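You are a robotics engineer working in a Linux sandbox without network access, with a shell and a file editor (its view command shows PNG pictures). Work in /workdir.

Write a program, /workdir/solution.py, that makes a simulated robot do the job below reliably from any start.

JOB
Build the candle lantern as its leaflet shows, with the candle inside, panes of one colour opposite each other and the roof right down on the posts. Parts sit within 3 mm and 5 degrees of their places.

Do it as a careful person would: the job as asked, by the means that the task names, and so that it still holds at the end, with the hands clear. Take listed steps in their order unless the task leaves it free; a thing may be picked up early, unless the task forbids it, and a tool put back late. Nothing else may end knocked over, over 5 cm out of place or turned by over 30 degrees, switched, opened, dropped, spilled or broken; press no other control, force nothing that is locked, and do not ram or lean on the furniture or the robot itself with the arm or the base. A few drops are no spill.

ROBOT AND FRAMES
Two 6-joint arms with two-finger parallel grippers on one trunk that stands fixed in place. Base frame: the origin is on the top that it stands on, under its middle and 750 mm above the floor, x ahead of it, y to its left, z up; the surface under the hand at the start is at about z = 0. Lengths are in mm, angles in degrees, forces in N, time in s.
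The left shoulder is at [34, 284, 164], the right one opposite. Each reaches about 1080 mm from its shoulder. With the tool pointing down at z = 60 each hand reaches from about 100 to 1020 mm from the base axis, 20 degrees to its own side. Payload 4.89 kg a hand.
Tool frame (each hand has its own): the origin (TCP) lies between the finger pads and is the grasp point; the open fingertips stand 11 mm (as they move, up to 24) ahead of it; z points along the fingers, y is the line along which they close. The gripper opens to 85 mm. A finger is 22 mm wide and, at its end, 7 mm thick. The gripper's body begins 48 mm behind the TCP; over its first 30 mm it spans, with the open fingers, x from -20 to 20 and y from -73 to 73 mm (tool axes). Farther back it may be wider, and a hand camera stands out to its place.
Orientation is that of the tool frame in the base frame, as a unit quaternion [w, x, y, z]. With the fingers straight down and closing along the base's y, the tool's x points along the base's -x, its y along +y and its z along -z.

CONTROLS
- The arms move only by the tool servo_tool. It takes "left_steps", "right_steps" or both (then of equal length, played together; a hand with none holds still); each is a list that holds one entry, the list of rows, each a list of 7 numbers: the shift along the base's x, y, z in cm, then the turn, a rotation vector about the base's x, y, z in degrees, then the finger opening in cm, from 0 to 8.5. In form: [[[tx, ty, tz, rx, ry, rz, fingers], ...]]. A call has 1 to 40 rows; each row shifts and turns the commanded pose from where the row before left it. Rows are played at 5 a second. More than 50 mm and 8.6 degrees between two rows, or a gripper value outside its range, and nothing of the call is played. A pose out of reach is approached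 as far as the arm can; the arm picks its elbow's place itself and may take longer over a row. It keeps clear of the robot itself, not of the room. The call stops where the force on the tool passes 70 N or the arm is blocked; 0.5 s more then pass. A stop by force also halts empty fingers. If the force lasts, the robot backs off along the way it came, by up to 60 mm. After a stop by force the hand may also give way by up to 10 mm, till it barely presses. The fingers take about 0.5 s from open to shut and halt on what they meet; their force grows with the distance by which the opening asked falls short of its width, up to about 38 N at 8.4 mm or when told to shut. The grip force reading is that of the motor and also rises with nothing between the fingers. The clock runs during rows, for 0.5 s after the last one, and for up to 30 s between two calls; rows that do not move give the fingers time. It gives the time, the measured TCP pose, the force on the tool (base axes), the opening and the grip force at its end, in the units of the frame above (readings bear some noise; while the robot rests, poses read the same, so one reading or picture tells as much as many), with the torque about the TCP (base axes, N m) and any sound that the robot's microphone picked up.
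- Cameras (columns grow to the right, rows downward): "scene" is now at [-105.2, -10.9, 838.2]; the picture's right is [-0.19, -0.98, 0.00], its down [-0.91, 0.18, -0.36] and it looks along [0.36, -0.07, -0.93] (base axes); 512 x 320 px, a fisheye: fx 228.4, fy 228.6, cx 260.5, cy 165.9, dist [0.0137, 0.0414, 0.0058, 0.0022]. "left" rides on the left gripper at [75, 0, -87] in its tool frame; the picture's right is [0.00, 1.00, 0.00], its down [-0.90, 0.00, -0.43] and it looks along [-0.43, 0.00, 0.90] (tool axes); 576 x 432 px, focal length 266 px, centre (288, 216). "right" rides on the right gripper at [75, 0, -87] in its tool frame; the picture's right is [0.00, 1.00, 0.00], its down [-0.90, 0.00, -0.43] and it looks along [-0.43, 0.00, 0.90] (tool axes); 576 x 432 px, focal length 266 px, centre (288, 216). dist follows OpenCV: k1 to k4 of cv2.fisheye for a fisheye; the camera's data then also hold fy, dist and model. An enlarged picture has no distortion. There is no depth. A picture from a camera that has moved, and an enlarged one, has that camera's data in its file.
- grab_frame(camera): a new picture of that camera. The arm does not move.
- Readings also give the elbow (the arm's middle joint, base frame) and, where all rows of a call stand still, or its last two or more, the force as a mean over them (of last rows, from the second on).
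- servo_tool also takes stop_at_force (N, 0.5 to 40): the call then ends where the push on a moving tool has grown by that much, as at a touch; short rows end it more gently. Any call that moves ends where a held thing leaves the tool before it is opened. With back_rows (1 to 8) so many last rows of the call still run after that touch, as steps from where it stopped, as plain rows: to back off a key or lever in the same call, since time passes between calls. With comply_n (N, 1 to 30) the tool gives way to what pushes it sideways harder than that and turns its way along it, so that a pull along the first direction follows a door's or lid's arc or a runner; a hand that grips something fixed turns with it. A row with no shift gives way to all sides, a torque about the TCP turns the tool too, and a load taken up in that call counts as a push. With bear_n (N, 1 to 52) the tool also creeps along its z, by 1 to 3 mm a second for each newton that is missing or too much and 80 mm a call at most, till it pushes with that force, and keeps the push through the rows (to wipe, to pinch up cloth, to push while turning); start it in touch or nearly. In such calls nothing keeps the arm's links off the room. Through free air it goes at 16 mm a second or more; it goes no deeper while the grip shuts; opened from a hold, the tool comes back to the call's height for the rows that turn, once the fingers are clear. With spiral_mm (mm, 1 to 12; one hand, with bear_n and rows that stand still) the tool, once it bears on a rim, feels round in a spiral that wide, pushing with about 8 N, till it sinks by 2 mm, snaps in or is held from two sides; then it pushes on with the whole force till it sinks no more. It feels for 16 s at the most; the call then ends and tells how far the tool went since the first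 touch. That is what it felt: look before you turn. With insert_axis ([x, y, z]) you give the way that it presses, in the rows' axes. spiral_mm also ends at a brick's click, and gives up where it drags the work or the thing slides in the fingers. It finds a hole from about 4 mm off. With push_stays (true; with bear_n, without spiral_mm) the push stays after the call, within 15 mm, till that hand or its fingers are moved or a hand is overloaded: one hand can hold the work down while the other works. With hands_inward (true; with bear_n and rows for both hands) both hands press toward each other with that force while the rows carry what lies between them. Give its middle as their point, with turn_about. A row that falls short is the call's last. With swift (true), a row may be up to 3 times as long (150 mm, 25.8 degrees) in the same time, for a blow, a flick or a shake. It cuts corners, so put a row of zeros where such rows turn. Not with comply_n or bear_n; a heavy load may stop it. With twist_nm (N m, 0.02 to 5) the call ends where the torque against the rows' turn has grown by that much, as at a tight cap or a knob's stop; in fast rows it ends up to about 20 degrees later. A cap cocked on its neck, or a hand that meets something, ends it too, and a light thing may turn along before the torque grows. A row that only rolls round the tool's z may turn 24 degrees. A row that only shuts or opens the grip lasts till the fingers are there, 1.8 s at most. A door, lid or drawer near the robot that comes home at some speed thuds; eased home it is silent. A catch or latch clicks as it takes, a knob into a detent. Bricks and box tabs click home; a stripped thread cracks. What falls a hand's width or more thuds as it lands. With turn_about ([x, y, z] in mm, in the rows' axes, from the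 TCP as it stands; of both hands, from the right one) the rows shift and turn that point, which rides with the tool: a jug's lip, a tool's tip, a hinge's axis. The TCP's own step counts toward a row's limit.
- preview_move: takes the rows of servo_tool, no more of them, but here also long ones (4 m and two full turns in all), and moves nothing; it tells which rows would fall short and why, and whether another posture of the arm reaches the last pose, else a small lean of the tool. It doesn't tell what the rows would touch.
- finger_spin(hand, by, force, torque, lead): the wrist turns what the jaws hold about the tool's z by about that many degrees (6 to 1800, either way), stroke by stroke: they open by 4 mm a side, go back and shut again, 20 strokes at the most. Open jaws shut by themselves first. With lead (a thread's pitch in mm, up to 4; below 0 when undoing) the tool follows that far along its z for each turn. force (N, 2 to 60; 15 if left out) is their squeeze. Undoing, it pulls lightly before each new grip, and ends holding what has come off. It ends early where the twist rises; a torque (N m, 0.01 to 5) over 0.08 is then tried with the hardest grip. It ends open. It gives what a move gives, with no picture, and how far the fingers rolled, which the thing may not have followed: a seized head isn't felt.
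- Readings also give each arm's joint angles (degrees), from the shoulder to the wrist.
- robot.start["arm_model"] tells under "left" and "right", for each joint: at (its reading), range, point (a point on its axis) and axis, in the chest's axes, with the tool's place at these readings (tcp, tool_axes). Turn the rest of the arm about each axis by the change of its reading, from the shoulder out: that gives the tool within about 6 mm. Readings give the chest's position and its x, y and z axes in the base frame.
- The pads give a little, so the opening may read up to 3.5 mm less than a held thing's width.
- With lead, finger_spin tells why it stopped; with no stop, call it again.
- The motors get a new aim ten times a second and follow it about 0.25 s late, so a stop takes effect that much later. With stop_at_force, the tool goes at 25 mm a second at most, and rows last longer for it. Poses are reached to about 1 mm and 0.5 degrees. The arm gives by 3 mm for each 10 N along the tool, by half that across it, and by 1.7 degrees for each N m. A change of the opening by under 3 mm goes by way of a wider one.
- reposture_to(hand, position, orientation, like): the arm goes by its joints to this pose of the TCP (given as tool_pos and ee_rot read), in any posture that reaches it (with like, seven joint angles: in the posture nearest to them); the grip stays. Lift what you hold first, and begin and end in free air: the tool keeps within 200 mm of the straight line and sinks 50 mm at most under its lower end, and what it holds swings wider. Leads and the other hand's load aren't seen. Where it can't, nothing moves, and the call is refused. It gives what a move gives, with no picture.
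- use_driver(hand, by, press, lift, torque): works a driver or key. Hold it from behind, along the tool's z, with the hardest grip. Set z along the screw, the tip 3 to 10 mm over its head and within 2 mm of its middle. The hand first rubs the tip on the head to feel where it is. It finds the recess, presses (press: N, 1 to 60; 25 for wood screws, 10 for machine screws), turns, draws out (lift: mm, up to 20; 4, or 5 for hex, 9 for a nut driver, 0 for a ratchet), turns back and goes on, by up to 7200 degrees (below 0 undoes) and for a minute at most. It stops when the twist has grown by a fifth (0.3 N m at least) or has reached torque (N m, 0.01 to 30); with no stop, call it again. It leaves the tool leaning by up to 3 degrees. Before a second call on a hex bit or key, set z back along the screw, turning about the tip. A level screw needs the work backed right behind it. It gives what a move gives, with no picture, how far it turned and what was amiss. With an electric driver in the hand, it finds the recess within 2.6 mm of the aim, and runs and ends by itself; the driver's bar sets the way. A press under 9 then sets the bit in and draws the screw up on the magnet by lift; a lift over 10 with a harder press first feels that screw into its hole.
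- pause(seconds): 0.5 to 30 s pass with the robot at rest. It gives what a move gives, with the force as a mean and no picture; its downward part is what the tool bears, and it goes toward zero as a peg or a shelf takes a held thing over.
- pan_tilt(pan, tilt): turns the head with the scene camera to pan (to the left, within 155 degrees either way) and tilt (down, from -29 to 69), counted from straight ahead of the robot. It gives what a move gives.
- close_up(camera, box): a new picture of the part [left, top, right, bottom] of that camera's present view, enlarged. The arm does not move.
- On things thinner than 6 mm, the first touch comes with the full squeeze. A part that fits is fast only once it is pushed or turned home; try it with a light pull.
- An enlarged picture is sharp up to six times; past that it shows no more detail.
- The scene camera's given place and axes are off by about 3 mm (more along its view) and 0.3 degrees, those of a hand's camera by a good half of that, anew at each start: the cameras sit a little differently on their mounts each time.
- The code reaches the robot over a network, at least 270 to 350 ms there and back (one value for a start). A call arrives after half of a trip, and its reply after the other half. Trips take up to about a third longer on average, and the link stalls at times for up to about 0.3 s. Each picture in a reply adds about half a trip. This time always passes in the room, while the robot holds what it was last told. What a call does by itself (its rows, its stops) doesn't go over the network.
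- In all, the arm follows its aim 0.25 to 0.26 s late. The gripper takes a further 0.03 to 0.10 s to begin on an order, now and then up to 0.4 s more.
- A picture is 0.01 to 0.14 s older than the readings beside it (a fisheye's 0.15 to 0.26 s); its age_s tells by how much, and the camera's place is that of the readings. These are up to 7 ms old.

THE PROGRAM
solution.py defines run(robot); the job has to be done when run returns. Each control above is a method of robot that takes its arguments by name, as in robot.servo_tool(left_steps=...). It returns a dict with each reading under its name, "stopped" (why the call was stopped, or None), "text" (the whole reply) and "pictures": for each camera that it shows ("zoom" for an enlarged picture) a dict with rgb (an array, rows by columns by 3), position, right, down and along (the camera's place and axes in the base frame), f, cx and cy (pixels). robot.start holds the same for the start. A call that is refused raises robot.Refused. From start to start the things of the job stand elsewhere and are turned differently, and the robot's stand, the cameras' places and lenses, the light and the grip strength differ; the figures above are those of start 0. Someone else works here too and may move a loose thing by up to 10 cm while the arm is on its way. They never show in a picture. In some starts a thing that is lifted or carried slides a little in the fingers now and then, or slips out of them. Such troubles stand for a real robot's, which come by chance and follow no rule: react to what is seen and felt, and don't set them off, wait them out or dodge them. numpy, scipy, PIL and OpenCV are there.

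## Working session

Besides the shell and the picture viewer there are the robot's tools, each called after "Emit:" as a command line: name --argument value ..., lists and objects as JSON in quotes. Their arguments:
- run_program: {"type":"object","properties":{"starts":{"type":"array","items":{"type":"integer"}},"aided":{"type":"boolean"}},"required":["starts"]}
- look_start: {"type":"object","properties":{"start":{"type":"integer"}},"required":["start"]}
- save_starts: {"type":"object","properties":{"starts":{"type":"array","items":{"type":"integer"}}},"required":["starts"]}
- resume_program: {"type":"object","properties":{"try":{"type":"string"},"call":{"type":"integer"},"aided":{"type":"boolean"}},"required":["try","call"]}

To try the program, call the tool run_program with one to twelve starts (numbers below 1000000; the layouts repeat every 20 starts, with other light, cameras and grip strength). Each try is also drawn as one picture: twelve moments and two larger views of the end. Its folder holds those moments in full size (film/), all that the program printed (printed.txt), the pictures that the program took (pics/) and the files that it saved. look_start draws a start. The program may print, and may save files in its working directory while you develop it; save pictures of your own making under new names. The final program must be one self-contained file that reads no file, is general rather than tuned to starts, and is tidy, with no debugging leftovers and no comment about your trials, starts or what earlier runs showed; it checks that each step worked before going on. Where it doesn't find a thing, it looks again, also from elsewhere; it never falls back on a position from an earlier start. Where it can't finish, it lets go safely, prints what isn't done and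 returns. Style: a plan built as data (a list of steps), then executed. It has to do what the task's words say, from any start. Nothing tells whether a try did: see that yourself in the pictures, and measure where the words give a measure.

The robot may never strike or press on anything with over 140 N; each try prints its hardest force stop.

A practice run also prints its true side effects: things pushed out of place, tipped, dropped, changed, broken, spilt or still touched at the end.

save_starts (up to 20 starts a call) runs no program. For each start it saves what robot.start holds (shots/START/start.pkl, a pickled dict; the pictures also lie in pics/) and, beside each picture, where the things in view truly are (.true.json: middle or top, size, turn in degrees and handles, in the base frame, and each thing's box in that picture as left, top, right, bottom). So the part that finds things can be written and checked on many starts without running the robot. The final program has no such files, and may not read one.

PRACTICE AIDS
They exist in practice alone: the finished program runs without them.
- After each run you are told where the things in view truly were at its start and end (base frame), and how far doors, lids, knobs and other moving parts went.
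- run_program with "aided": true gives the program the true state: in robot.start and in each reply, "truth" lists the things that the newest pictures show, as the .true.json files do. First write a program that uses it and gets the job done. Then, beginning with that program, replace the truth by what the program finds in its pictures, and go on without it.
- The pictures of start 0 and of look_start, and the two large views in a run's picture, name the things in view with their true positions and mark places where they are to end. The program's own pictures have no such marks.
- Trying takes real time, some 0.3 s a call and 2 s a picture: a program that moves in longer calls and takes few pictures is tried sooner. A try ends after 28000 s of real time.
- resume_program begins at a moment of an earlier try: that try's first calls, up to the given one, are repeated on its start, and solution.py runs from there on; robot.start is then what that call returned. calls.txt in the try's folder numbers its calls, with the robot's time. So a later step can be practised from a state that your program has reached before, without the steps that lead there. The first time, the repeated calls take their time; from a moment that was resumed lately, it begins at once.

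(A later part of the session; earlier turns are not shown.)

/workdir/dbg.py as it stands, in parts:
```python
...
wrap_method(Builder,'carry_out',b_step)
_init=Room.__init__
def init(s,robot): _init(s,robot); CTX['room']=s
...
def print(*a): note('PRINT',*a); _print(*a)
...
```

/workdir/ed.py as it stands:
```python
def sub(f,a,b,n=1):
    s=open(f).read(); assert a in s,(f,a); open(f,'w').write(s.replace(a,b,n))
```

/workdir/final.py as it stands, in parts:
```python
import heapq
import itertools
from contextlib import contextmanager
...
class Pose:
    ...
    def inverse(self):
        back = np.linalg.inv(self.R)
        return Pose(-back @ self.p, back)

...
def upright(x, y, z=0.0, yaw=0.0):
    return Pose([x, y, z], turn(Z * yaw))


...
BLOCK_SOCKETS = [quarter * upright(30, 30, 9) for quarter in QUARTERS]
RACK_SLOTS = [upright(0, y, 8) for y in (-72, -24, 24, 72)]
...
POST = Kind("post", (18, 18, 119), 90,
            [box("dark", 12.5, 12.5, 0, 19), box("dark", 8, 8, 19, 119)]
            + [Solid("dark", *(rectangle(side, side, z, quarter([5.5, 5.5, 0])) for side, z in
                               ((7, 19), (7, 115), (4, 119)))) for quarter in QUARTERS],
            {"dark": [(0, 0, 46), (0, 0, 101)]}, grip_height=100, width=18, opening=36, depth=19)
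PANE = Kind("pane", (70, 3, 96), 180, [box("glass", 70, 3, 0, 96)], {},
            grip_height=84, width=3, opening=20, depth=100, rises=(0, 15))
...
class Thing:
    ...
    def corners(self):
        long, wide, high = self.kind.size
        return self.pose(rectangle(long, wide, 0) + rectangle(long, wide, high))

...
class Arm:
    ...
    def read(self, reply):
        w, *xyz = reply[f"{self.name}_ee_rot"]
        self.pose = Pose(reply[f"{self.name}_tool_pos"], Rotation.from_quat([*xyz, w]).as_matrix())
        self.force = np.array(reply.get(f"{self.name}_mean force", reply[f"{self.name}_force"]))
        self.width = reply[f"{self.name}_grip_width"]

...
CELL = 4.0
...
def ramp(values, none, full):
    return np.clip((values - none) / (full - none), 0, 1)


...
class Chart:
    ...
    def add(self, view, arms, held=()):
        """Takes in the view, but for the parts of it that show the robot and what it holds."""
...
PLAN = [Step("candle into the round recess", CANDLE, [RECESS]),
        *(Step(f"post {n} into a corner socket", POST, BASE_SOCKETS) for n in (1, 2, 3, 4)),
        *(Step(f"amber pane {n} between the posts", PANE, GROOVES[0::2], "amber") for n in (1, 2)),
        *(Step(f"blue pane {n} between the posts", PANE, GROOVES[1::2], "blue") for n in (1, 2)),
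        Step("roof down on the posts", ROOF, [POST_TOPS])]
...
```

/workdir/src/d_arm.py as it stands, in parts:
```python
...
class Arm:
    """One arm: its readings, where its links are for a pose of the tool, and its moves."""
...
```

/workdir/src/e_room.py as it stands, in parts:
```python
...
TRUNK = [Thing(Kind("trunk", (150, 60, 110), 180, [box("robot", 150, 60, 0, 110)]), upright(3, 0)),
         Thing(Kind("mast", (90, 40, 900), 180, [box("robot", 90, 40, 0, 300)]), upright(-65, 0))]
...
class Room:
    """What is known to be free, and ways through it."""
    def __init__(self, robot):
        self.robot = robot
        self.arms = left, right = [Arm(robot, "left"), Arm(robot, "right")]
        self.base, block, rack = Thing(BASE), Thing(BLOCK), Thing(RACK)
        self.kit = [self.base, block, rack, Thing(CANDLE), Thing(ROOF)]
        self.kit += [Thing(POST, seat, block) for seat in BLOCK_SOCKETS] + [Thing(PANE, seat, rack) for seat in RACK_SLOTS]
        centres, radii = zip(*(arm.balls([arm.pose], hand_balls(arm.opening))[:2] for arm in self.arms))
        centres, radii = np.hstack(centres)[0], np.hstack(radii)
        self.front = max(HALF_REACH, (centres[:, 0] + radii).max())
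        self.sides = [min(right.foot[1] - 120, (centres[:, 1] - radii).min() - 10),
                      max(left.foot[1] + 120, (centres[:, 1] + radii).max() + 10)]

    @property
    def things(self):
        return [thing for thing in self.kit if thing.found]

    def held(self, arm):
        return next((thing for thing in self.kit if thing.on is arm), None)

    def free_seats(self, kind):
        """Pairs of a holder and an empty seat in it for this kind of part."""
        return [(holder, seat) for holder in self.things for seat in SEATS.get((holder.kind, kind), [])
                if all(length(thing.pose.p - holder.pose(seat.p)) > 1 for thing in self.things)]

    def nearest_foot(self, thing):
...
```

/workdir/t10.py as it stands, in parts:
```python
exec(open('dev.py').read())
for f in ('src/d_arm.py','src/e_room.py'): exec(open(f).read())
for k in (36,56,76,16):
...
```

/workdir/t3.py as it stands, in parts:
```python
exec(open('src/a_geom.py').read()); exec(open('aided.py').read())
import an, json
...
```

```bash
cd /workdir && cat src/c_edges.py src/f_chart.py
```

```text
# ---------------------------------------------------------------- measuring by outlines

CAMERA_MOUNT = Pose([75, 0, -88], turn(-25.47 * Y) @ turn(90 * Z))
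MOUNT_DOUBT = np.array([2, 2, 2, 0.25, 0.25, 0.25])
WIDE_OPEN = 85.0
BRIGHT, WARM, RED = np.array([[1 / 3, 1 / 3, 1 / 3], [1, 0, -1], [1, -1, 0]])
# For each stuff: the mix of log colours that steps up by 1 or more at its outline, except against these.
CUES = {"dark": (-BRIGHT / 0.25, ("hole", "hand")),
        "hole": (-BRIGHT / 0.2, ("dark", "hand")),
        "wood": (WARM / 0.25, ("dark", "hole", "amber", "copper")),
        "copper": ((WARM + RED) / 0.6, ("amber",)),
        "wax": ((WARM + BRIGHT) / 0.25, ("wood", "amber", "copper")),
        "amber": (WARM / 0.2, ("copper",)),
        "blue": (-WARM / 0.2, ())}


def fingertip(opening):
    return 24 - 13 * (opening / WIDE_OPEN) ** 2


def gripper(opening):
    """The gripper's shape, in the tool's axes."""
    half, tip = opening / 2, fingertip(opening)
    finger = [(22, half, half + 7.5, tip), (23, half, half + 19, tip - 38)]
    links = [(39, half + 1, half + 16, tip - 44), (40, 6, 20, -82), (26, half + 18, half + 37, tip - 52),
             (26, 40, 62, -90)]
    solids = [Solid("hand", *(rectangle(wide, outer - inner, z, (0, side * (inner + outer) / 2))
                              for wide, inner, outer, z in rings)) for side in (1, -1) for rings in (finger, links)]
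    return Kind("gripper", (40, 146, 100), 180, solids + [box("hand", 75, 80, -140, -78)])


class View:
    """A picture and the camera that took it."""

    def __init__(self, picture, arm=None):
        self.logs = np.log(picture["rgb"].astype(np.float32) + 15)
        self.size = np.array(self.logs.shape[1::-1])
        self.f, self.centre = picture["f"], np.array([picture["cx"], picture["cy"]]) - 0.5
        self.camera = Pose(picture["position"], np.transpose([picture[axis] for axis in ("right", "down", "along")]))
        self.hand, self.slopes = [], {}
        if arm:
            self.tool, self.camera = arm.pose, arm.pose * arm.mount
            self.hand = [Thing(gripper(arm.width), arm.pose)]

    def project(self, points, camera=None):
        local = (camera or self.camera).inverse()(points)
        return local[..., :2] / np.maximum(local[..., 2:], 1) * self.f + self.centre

    def shows(self, pixels, margin=4):
        return ((pixels > margin) & (pixels < self.size - 1 - margin)).all(-1)

    def cast(self, pixels, things):
        """The distance and the stuff of what is seen at each pixel."""
        rays = unit(np.column_stack([(pixels - self.centre) / self.f, np.ones(len(pixels))])) @ self.camera.R.T
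        distances, stuffs = [np.full(len(pixels), 1e4)], ["table"]
        for thing in things + self.hand:
            pose = thing.pose
            eye, local = pose.inverse()(self.camera.p), rays @ pose.R
            for solid in thing.kind.solids:
                facing = solid.planes[:, :3] @ local.T + 1e-12
                reach = -(solid.planes[:, :3] @ eye + solid.planes[:, 3])[:, None] / facing
                enter, leave = np.where(facing < 0, reach, 0).max(0), np.where(facing > 0, reach, 1e4).min(0)
                distances.append(np.where(enter < leave, enter, np.inf))
                stuffs.append(thing.colour or solid.stuff)
        return np.min(distances, 0), np.array(stuffs)[np.argmin(distances, 0)]

    def steps(self, edges, pixels, blur):
        """The step in each edge point's cue, into its solid, at these pixels (trial, point, 2)."""
        found = np.zeros(pixels.shape[:2])
        for stuff in set(edges.stuffs):
            if (stuff, blur) not in self.slopes:
                cue = cv2.GaussianBlur(self.logs @ CUES[stuff][0].astype(np.float32), (0, 0), blur)
                slopes = [cv2.Scharr(cue, -1, *order) for order in ((1, 0), (0, 1))]
                self.slopes[stuff, blur] = np.dstack(slopes) * np.float32(np.hypot(blur, 1.2) * 2.5 / 32)
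            own = edges.stuffs == stuff
            slope = cv2.remap(self.slopes[stuff, blur], pixels[:, own].astype(np.float32), None, cv2.INTER_CUBIC)
            found[:, own] = -(slope * edges.normals[own]).sum(-1)
        return found


class Edges:
    """Points of a thing's outline, and of what stands on it, that a view should show."""

    def __init__(self, view, things, subject, ends=False):
        """With ends: only the outline's upper and lower end in the picture, and each counts as much."""
        points, normals, stuffs = [np.zeros((0, 3))], [np.zeros((0, 2))], []
        for thing in [subject] + [thing for thing in things if thing.on is subject and thing.kind is POST]:
            for solid in thing.kind.solids:
                stuff, corners = thing.colour or solid.stuff, thing.pose(solid.corners)
                if stuff not in CUES or view.camera.inverse()(corners)[:, 2].min() < 20:
                    continue
                pixels = view.project(corners)
                hull = cv2.convexHull(pixels.astype(np.float32), returnPoints=False)[:, 0]
                for a, b in zip(hull, np.roll(hull, -1)):
                    along = pixels[b] - pixels[a]
                    count = int(min(length(along), 400) / (3 if ends else 5) + 0.75)
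                    points.append(corners[a] + np.outer((np.arange(count) + 0.5) / max(count, 1), corners[b] - corners[a]))
                    normals.append(np.tile(unit(along)[::-1] * [1, -1], (count, 1)))
                    stuffs += [stuff] * count
        points, normals, stuffs = np.vstack(points), np.vstack(normals), np.array(stuffs, str)
        pixels = view.project(points)
        (_, distance), (inside, outside) = (np.split(part, 2) for part in
                                            view.cast(np.vstack([pixels - normals, pixels + 3 * normals]), things))
        keep = view.shows(pixels) & (inside == stuffs) & (outside != stuffs)
        keep &= distance > length(points - view.camera.p) - 10
        for stuff, (_, rivals) in CUES.items():
            keep &= (stuffs != stuff) | ~np.isin(outside, rivals)
        if ends:
            keep &= np.abs(normals[:, 1]) > 0.7
        self.view, self.normals, self.stuffs = view, normals[keep], stuffs[keep]
        group = (self.normals[:, 1] > 0).astype(int) * ends
        self.shares = 1 / np.bincount(group, minlength=1)[group] / max(len(set(group)), 1)
        self.points = subject.pose.inverse()(points[keep])
        play = np.where(self.stuffs == "dark", 0.9, 0.4)        # the posts stand loosely in their sockets
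        self.slack = np.maximum(1, play * view.f / length(points[keep] - view.camera.p))

    def match(self, pose, reach=3.0):
        """Finds the picture's edge next to each point, and how clear it is."""
        offsets = np.arange(-reach, reach + 0.01, 0.2)
        pixels = self.view.project(pose(self.points)) + np.outer(offsets, self.slack)[..., None] * self.normals
        steps = self.view.steps(self, pixels, 1.0)
        self.found = pixels[steps.argmax(0), np.arange(len(self.points))]
        self.strengths = np.maximum(steps.max(0), 0) * (np.abs(offsets[steps.argmax(0)]) < reach - 0.1)
        self.weights = np.minimum(self.strengths, 1)

    def misses(self, pose, camera=None):
        return ((self.view.project(pose(self.points), camera) - self.found) * self.normals).sum(1) / self.slack


@dataclass
class Fit:
    pose: Pose
    support: float = 0          # the share of the outline that is where it should be
    contrast: float = 0         # the same, with each point counted by how stark its edge is
    edges: Edges = None


def fit(view, things, subject, spans, pivot=None, ends=False):
    """Lays a thing's outline on a view, by shifts and turns of up to spans in the pivot's axes."""
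    kept, start = subject.place, subject.pose
    pivot = pivot or start
    axes = np.diag(np.array(spans, float))[np.nonzero(spans)]

    def pose_at(shares):
        return pivot.nudged(shares @ axes) * pivot.inverse() * start

    shares, scales, stride = np.zeros(len(axes)), np.ones(len(axes)), np.inf
    while True:
        subject.place = kept * start.inverse() * pose_at(shares)
        edges = Edges(view, things, subject, ends)
        subject.place = kept
        if len(edges.points) < (2 if ends else 12):
            return Fit(start)
        if stride <= 1.5:
            break
        pixels = view.project(pose_at(shares)(edges.points))
        drifts = np.array([view.project(pose_at(shares + axis)(edges.points)) - pixels for axis in np.diag(scales)])
        reaches = np.maximum(length(drifts).max(1), 1)
        stride = max(1, (np.prod(2 * reaches) * max(len(pixels), 30) / 150000) ** (1 / len(axes)))
        counts = np.ceil(reaches / stride).astype(int)
        grid = np.array(list(itertools.product(*(np.linspace(-1, 1, 2 * count + 1) for count in counts))))
        steps = view.steps(edges, pixels + np.tensordot(grid, drifts, 1), max(1, round(0.5 * stride)))
        trials = shares + grid * scales
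        scores = np.tanh(np.maximum(steps, -0.5) / 2.5) @ edges.shares - 0.08 * (trials ** 2).sum(1)
        shares = np.clip(trials[scores.argmax()], -2, 2)
        scales *= np.minimum(1.3 / counts, 0.7)
    worth = np.sqrt(edges.shares * min(len(edges.shares), 4 if ends else 100))
    for reach in (3.0, 2.0):
        edges.match(pose_at(shares), reach)
        shares = least_squares(lambda x: np.append(edges.misses(pose_at(x)) * edges.weights * worth, x), shares,
                               bounds=(-2.5, 2.5), loss="soft_l1", f_scale=0.7, xtol=1e-3).x
    pose = pose_at(shares)
    shares = edges.shares * (np.abs(edges.misses(pose)) < 1.5)
    return Fit(pose, (edges.weights > 0.5) @ shares, np.tanh(edges.strengths / 2.5) @ shares, edges)


def adjust_mount(mount, fits):
    """The camera's place on the tool, and the pose of a thing on the table, from fits of it in several views."""
    def pose_at(x):
        return fits[0].pose.at_height(0).nudged([x[6], x[7], 0, 0, 0, x[8]])

    def misses(x):
        return np.concatenate([x[:6] / MOUNT_DOUBT * 2] + [
            edges.misses(pose_at(x), edges.view.tool * mount.nudged(x[:6])) * edges.weights
            for edges in (one.edges for one in fits)])

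    x = least_squares(misses, least_squares(misses, np.zeros(9)).x, loss="soft_l1", f_scale=0.7).x
    return mount.nudged(x[:6]), pose_at(x)


# ---------------------------------------------------------------- searching the table

CELL = 4.0
TABLE_X, TABLE_Y = np.arange(-160, 680, CELL), np.arange(-920, 760, CELL)


def ramp(values, none, full):
    return np.clip((values - none) / (full - none), 0, 1)


def tints(view):
    """For each tint, how well each pixel has it, against the picture's middling colour."""
    mixes = cv2.GaussianBlur(view.logs, (0, 0), 0.8) @ np.array([BRIGHT, WARM, RED], np.float32).T
    lit = mixes[::4, ::4][mixes[::4, ::4, 0] > np.log(60)]
    bright, warm, red = np.moveaxis(mixes - (np.median(lit, 0) if len(lit) else 0), -1, 0)
    patch = int(view.f * 45 / view.camera.p[2]) | 1
    around = cv2.blur(bright, (patch, patch))
    level = cv2.resize(cv2.medianBlur(bright[::patch // 2, ::patch // 2].copy(), 5), bright.shape[::-1])
    return {"slate": ramp(warm, -0.07, -0.14) * ramp(warm, -0.45, -0.3),
            "spot": ramp(around - bright, 0.05, 0.4) * ramp(warm, 0.3, 0.1),
            "wood": ramp(warm, 0.15, 0.3) * ramp(red, 0.65, 0.45) * ramp(bright, -1.1, -0.7),
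            "wax": ramp(bright - level, 0.05, 0.3) * ramp(np.abs(warm - 0.08), 0.3, 0.15),
            "dark": ramp(bright, -0.4, -0.9) * ramp(warm, 0.1, 0.3) * ramp(warm, 1.1, 0.9),
            "copper": ramp(red, 0.3, 0.55) * ramp(warm, 0.7, 1.0),
            "amber": ramp(warm, 0.2, 0.6), "blue": ramp(warm, -0.15, -0.4), "bright": bright, "warm": warm}


class Chart:
    """Views laid on level planes over the table, to find things roughly."""

    def __init__(self):
        self.views, self.layers = [], {}

    def add(self, view, arms, held=()):
        """Takes in the view, but for the parts of it that show the robot and what it holds."""
        clear = np.ones(view.size[::-1], np.float32)
        for thing in TRUNK + view.hand + [thing for thing in held if view.camera.inverse()(thing.corners)[:, 2].min() > 5]:
            for solid in thing.kind.solids:
                pixels = np.clip(view.project(thing.pose(solid.corners)), -5000, 5000)
                cv2.fillConvexPoly(clear, cv2.convexHull(pixels.astype(np.int32)), 0)
        for arm in arms:
            centres, radii, link, _ = arm.balls([arm.pose], hand_balls(arm.width))
            depths = view.camera.inverse()(centres[0])[:, 2]
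            for pixel, radius, depth in zip(view.project(centres[0]), radii, depths):
                if depth > 180:
                    cv2.circle(clear, tuple(pixel.astype(int)), int(view.f * (radius + 5) / depth), 0, -1)
        self.views.append((view, tints(view), clear))
        self.layers = {}

    def layer(self, tint, z):
        """The mean of the tint on the plane at that height, and by how many views each cell is seen."""
        if (tint, z) not in self.layers:
            total, count = np.zeros((2, len(TABLE_X), len(TABLE_Y)), np.float32)
            for view, shades, clear in self.views:
                lens = np.array([[view.f, 0, view.centre[0]], [0, view.f, view.centre[1]], [0, 0, 1]])
                corner = np.array([TABLE_X[0], TABLE_Y[0], z]) - view.camera.p
                warp = lens @ view.camera.R.T @ np.column_stack([CELL * Y, CELL * X, corner])
                shade, seen = (cv2.warpPerspective(image, warp, total.shape[::-1], flags=cv2.INTER_LINEAR
                                                   | cv2.WARP_INVERSE_MAP) for image in (shades[tint] * clear, clear))
                total, count = total + shade, count + seen
            self.layers[tint, z] = (total + 0.03) / (count + 0.1), count
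        return self.layers[tint, z]

    def places(self, signs, yaws, within=None, count=3):
        """The likeliest poses, with their scores, of something with these signs; within a range of a point."""
        logs = {}
        for name, points in signs.items():
            for z in {round(point[2]) for point in points}:
                shown = self.layer(name.split()[-1], z)[0]
                logs[name, z] = np.log(0.1 + 0.9 * (1 - shown if name.startswith("no ") else shown))
        best, best_yaw = np.zeros((2, len(TABLE_X), len(TABLE_Y)), np.float32)
        for yaw in yaws:
            score = np.exp(sum(np.roll(logs[name, round(z)], (-round(x / CELL), -round(y / CELL)), (0, 1)) / len(points)
                               for name, points in signs.items() for x, y, z in upright(0, 0, 0, yaw)(points)) / len(signs))
            best_yaw[score > best], best = yaw, np.maximum(score, best)
        cells = np.dstack(np.meshgrid(TABLE_X, TABLE_Y, indexing="ij"))
        best[(cells[..., 0] < -30) | (cells[..., 0] > 600)] = 0
        if within:
            best[length(cells - within[0][:2]) > within[1]] = 0
        best, found = cv2.GaussianBlur(best, (0, 0), 0.6), []
        for _ in range(count):
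            peak = np.unravel_index(best.argmax(), best.shape)
            found.append((upright(*cells[peak], 0, best_yaw[peak]), best[peak]))
            best[length(cells - cells[peak]) < 45] = 0
        return found

    def open_to(self, start, side):
        """How far the table is seen to go on from y = start to that side, up to the crease at a wall."""
        bright, count = self.layer("bright", 0)
        band = (TABLE_X > 100) & (TABLE_X < 400)
        level = np.ma.median(np.ma.array(bright, mask=count < 0.5)[band], axis=0).filled(np.nan)
        crease = np.minimum(np.roll(level, 6), np.roll(level, -6)) - level
        ends = TABLE_Y[~(crease < 0.3) & ((TABLE_Y - start) * side > 0)]
        return min(ends, key=abs, default=start)

    def warmth(self, pane):
        """The middling warmth of a pane's colour, over all views of its face."""
        points = pane.pose([(x, 0, z) for x in (-24, -8, 8, 24) for z in (30, 45, 60, 75, 88)])
        values = []
        for view, shades, clear in self.views:
            pixels = view.project(points)
            u, v = pixels[view.shows(pixels)].round().astype(int).T
            face = abs(unit(pane.middle - view.camera.p) @ pane.pose.R[:, 1])
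            values += list(shades["warm"][v, u][clear[v, u] > 0]) * int(face * 10)
        return np.median(values) if values else np.nan


def signs_of(subject, things):
    """The signs of a thing together with those of what stands on it."""
    riders, signs = [thing for thing in things if thing.on is subject], {}
    for name, points in subject.kind.signs.items():
        for point in points:
            if all(length((rider.place.p - point)[:2]) > 8 for rider in riders):
                signs.setdefault(name, []).append(point)
    for rider in riders:
        for name, points in rider.kind.signs.items():
            signs.setdefault(name, []).extend(rider.place(points))
    return signs
```

```bash
cd /workdir && awk 'length>120 {print FILENAME":"FNR": "length}' src/*.py; python3 - <<'EOF'
import re,ast,collections
s=open('final.py').read()
t=ast.parse(s)
defs=set()
for n in ast.walk(t):
    if isinstance(n,(ast.FunctionDef,ast.ClassDef)): defs.add(n.name)
    elif isinstance(n,ast.Name) and isinstance(n.ctx,ast.Store): defs.add(n.id)
    elif isinstance(n,ast.Attribute) and isinstance(n.ctx,ast.Store): defs.add(n.attr)
    elif isinstance(n,ast.alias): defs.add((n.asname or n.name))
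    elif isinstance(n,ast.arg): defs.add(n.arg)
loads=collections.Counter()
for n in ast.walk(t):
    if isinstance(n,ast.Name) and isinstance(n.ctx,ast.Load): loads[n.id]+=1
    elif isinstance(n,ast.Attribute) and isinstance(n.ctx,ast.Load): loads[n.attr]+=1
print([d for d in defs if not loads[d]])
EOF
grep -n '"amber"\|"blue"\|"spot"\|"dark"' final.py | cut -c1-140; grep -n "\.force" final.py dbg.py | cut -c1-120
```

```text
src/c_edges.py:97: 123
src/e_room.py:41: 123
src/f_chart.py:37: 123
src/f_chart.py:74: 124
['__call__', '__init__', '_', '__mul__', 'run', 'tilt']
159:            {"slate": border(104, 104, 28), "no slate": border(140, 140, 28), "spot": rectangle(80, 80, 28)})
171:            [box("dark", 12.5, 12.5, 0, 19), box("dark", 8, 8, 19, 119)]
172:            + [Solid("dark", *(rectangle(side, side, z, quarter([5.5, 5.5, 0])) for side, z in
174:            {"dark": [(0, 0, 46), (0, 0, 101)]}, grip_height=100, width=18, opening=36, depth=19)
228:CUES = {"dark": (-BRIGHT / 0.25, ("hole", "hand")),
229:        "hole": (-BRIGHT / 0.2, ("dark", "hand")),
230:        "wood": (WARM / 0.25, ("dark", "hole", "amber", "copper")),
231:        "copper": ((WARM + RED) / 0.6, ("amber",)),
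232:        "wax": ((WARM + BRIGHT) / 0.25, ("wood", "amber", "copper")),
233:        "amber": (WARM / 0.2, ("copper",)),
234:        "blue": (-WARM / 0.2, ())}
334:        play = np.where(self.stuffs == "dark", 0.9, 0.4)        # the posts stand loosely in their sockets
822:            "spot": ramp(around - bright, 0.05, 0.4) * ramp(warm, 0.3, 0.1),
825:            "dark": ramp(bright, -0.4, -0.9) * ramp(warm, 0.1, 0.3) * ramp(warm, 1.1, 0.9),
827:            "amber": ramp(warm, 0.2, 0.6), "blue": ramp(warm, -0.15, -0.4), "bright": bright, "warm": warm}
1015:                pane.colour = "amber" if value > np.median(warmth) else "blue"
1355:        *(Step(f"amber pane {n} between the posts", PANE, GROOVES[0::2], "amber") for n in (1, 2)),
1356:        *(Step(f"blue pane {n} between the posts", PANE, GROOVES[1::2], "blue") for n in (1, 2)),
final.py:453:        self.force = np.array(reply.get(f"{self.name}_mean force", reply[f"{self.name}_force"]))
dbg.py:77:wrap_method(Builder,'insert',None,lambda r,arm,part,goal,depth:note(' insert' if r<min(.7*depth,25) else ' JAM
```

```bash
cd /workdir && ls runs/001*/pics | head -40; ls runs | head -12; ls pics | head -30
```

```text
002_start1
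003_start0
004_start0
005_start0
006_start0
007_start0
008_start0
009_start0
010_start2
011_start1
011_start11
012_start1
a.png
b.png
m0.png
m12.png
m16.png
m4.png
m8.pngls: cannot access 'runs/001*/pics': No such file or directory
```

```bash
cd /workdir && ls runs/026_start190/pics | head -12; ls runs/003_start0/pics | head -40
```

```text
000_left.json
000_left.png
000_right.json
000_right.png
000_scene.json
000_scene.png
007_left.json
007_left.png
008_right.json
008_right.png
010_zoom.json
010_zoom.png
000_left.json
000_left.png
000_right.json
000_right.png
000_scene.json
000_scene.png
001_zoom.json
001_zoom.png
002_zoom.json
002_zoom.png
003_zoom.json
003_zoom.png
004_zoom.json
004_zoom.png
005_zoom.json
005_zoom.png
006_zoom.json
006_zoom.png
007_zoom.json
007_zoom.png
008_zoom.json
008_zoom.png
009_zoom.json
009_zoom.png
010_left.json
010_left.png
```

View /workdir/runs/026_start190/pics/007_left.png

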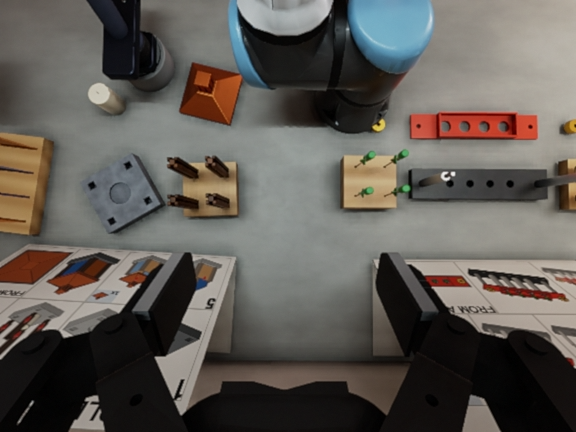

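```bash
cd /workdir && python3 - <<'EOF'
from PIL import Image
import glob
f=sorted(glob.glob('runs/003_start0/pics/00*_zoom.png'))
im=[Image.open(x).convert('RGB') for x in f]
print([i.size for i in im])
W=Image.new('RGB',(1500,1130))
for k,i in enumerate(im[:9]):
    W.paste(i.resize((500,375)),(k%3*500,k//3*376))
W.save('/tmp/leaf.png')
EOF
```

```text
[(512, 512), (512, 512), (512, 512), (512, 512), (512, 512), (512, 512), (512, 512), (576, 432), (576, 432)]
```

View /tmp/leaf.png

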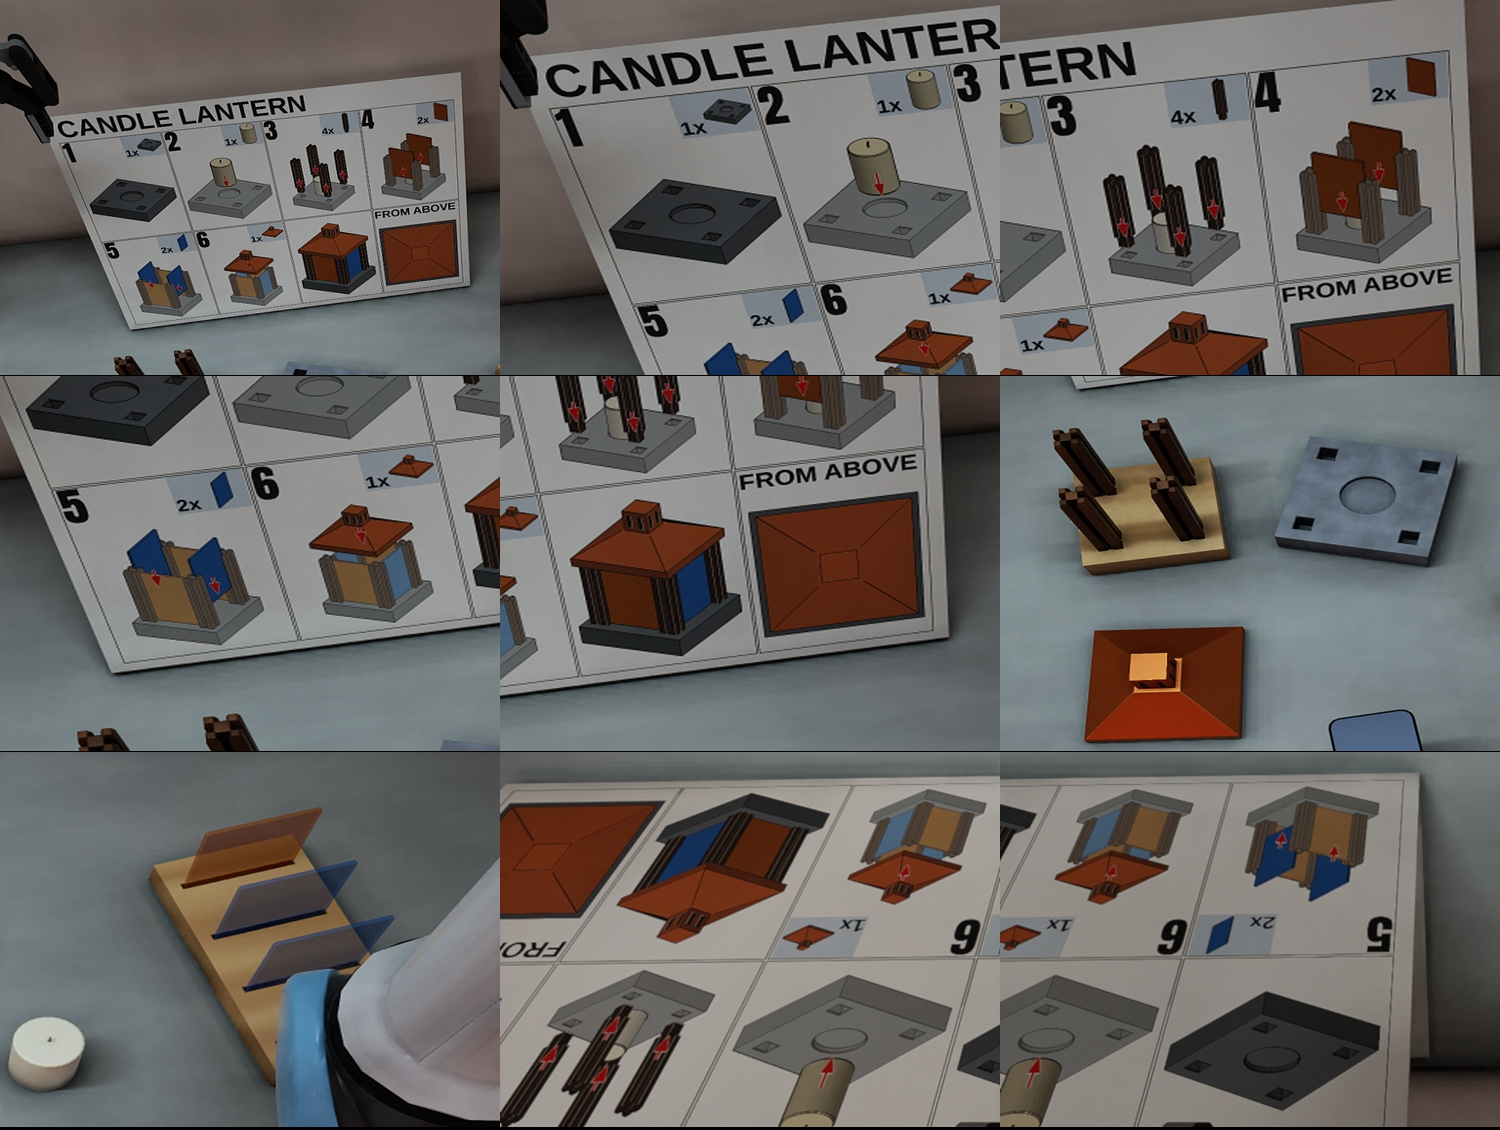

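```bash
cd /workdir && cat > /tmp/e.py <<'EOF'
from ed import sub
sub('src/a_geom.py','import heapq\n','''"""Builds the candle lantern as its leaflet shows: candle, four posts, amber panes, blue panes, roof.

The kit is found in the cameras' pictures, roughly by its colours and then exactly by its outlines. For each step
of PLAN an arm, a hold and a clear way are chosen. The part is taken, looked at in the fingers, felt into its seat
and looked at again. After any trouble the table is surveyed anew and the step is repeated.
"""
import heapq
''')
sub('src/a_geom.py','''
    @property
    def tilt(self):
        return np.degrees(np.arccos(np.clip(self.R[2, 2], -1, 1)))
''','')
sub('src/c_edges.py','''                    points.append(corners[a] + np.outer((np.arange(count) + 0.5) / max(count, 1), corners[b] - corners[a]))
''','''                    shares = (np.arange(count) + 0.5) / max(count, 1)
                    points.append(corners[a] + np.outer(shares, corners[b] - corners[a]))
''')
sub('src/e_room.py','''        self.kit += [Thing(POST, seat, block) for seat in BLOCK_SOCKETS] + [Thing(PANE, seat, rack) for seat in RACK_SLOTS]
''','''        self.kit += [Thing(POST, seat, block) for seat in BLOCK_SOCKETS]
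        self.kit += [Thing(PANE, seat, rack) for seat in RACK_SLOTS]
''')
sub('src/f_chart.py','''        for thing in TRUNK + view.hand + [thing for thing in held if view.camera.inverse()(thing.corners)[:, 2].min() > 5]:
''','''        held = [thing for thing in held if view.camera.inverse()(thing.corners)[:, 2].min() > 5]
        for thing in TRUNK + view.hand + held:
''')
sub('src/f_chart.py','''            score = np.exp(sum(np.roll(logs[name, round(z)], (-round(x / CELL), -round(y / CELL)), (0, 1)) / len(points)
                               for name, points in signs.items() for x, y, z in upright(0, 0, 0, yaw)(points)) / len(signs))
''','''            total = sum(np.roll(logs[name, round(z)], (-round(x / CELL), -round(y / CELL)), (0, 1)) / len(points)
                        for name, points in signs.items() for x, y, z in upright(0, 0, 0, yaw)(points))
            score = np.exp(total / len(signs))
''')
sub('src/f_chart.py','''            "amber": ramp(warm, 0.2, 0.6), "blue": ramp(warm, -0.15, -0.4), "bright": bright, "warm": warm}''','''            "bright": bright, "warm": warm}''')
sub('src/d_arm.py','''        self.force = np.array(reply.get(f"{self.name}_mean force", reply[f"{self.name}_force"]))
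''','')
sub('dbg.py','''_init=Room.__init__''','''_read=Arm.read
def read(s,reply): _read(s,reply); s.force=np.array(reply.get(f"{s.name}_mean force", reply[f"{s.name}_force"]))
Arm.read=read
_init=Room.__init__''')
EOF
PYTHONPATH=. python3 /tmp/e.py && cat mk.sh && ./mk.sh && grep -n -B3 -A2 '^# ------' final.py | head -80; awk 'length>120 {print FILENAME":"FNR": "length}' src/*.py; grep -n '\.tilt' *.py | head
```

```text
#!/bin/bash
cd /workdir; cat src/*.py > final.py
if [ "$1" = final ]; then cp final.py solution.py; else cat final.py dbg.py $1 > solution.py; fi
python3 -c "exec(open('solution.py').read())" && wc final.py
 1374  8430 68830 final.py
16-from scipy.spatial import ConvexHull
17-from scipy.spatial.transform import Rotation
18-
19:# ---------------------------------------------------------------- frames (mm, degrees)
20-
21-X, Y, Z = np.eye(3)
--
96-    R = pose.R @ DOWN
97-    return np.degrees([np.arctan2(R[1, 0], R[0, 0]), np.arcsin(np.clip(-R[2, 0], -1, 1)), np.arctan2(R[2, 1], R[2, 2])])
98-
99:# ---------------------------------------------------------------- the kit
100-
101-QUARTERS = [upright(0, 0, 0, yaw) for yaw in (0, 90, 180, 270)]
--
220-        return length(np.maximum(beyond, 0)) + np.minimum(beyond.max(-1), 0)
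221-
222-
223:# ---------------------------------------------------------------- measuring by outlines
224-
225-CAMERA_MOUNT = Pose([75, 0, -88], turn(-25.47 * Y) @ turn(90 * Z))
--
412-
413-
414-
415:# ---------------------------------------------------------------- the arms
416-
417-UPPER_ARM, FOREARM, WRIST_OFFSET, WRIST_LINK, HAND_LENGTH = 425, 392, 134, 100, 242
--
556-        self.move(rest=3)
557-
558-
559:# ---------------------------------------------------------------- room to move
560-
561-CLUTTER_HEIGHT = 140        # whatever else is on the table may be this high, and twice that well beyond the kit
--
803-            if way:
804-                arm.move(*way, rest=3)
805-        return legs
806:# ---------------------------------------------------------------- searching the table
807-
808-CELL = 4.0
--
926-
927-
928-
929:# ---------------------------------------------------------------- keeping track of the things
930-
931-# So much of a thing's outline has to be where it should be: to find it, to follow it, and to follow it in the hand.
--
1075-            arm.mount, base.place = adjust_mount(CAMERA_MOUNT, fits)
1076-        arm.calibrated = True
1077-
1078:# ---------------------------------------------------------------- taking and placing
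1079-
1080-LOOK_HEIGHT = 185           # of the tool, to look at a part before going down to it
--
1345-
1346-
1347-
1348:# ---------------------------------------------------------------- the plan
1349-
1350-@dataclass
```

```bash
cd /workdir && cat > mk.sh <<'EOF'
#!/bin/bash
cd /workdir
python3 -c "
import glob
open('final.py','w').write('\n\n\n'.join(open(f).read().strip('\n') for f in sorted(glob.glob('src/*.py')))+'\n')"
if [ "$1" = final ]; then cp final.py solution.py; else cat final.py dbg.py $1 > solution.py; fi
python3 -c "exec(open('solution.py').read())" && wc final.py
EOF
./mk.sh && python3 t4.py 0 2 8 | tail -3
```

```text
 1375  8430 68831 final.py
0 ca:l-0/0 po:l-0/0 po:l-0/0 po:l-0/0 po:l-0/0 pa:l-0/40 pa:r-0/-0 pa:r8/-0 pa:r-0/-0 ro:r-0/-0 front 618 4.7s
2 ca:r-0/-0 po:r-0/-0 po:l-0/0 po:l-0/0 po:l-0/0 pa:r-0/-0 pa:r-0/-0 pa:r-0/-0 pa:r-0/-0 ro:r-0/-0 front 609 3.9s
8 ca:l-0/0 po:l-0/0 po:l-0/0 po:l-0/0 po:l-0/0 pa:l-0/20 pa:r-0/-0 pa:r-0/-0 pa:r-0/-0 ro:r-0/-0 front 631 5.1s
```

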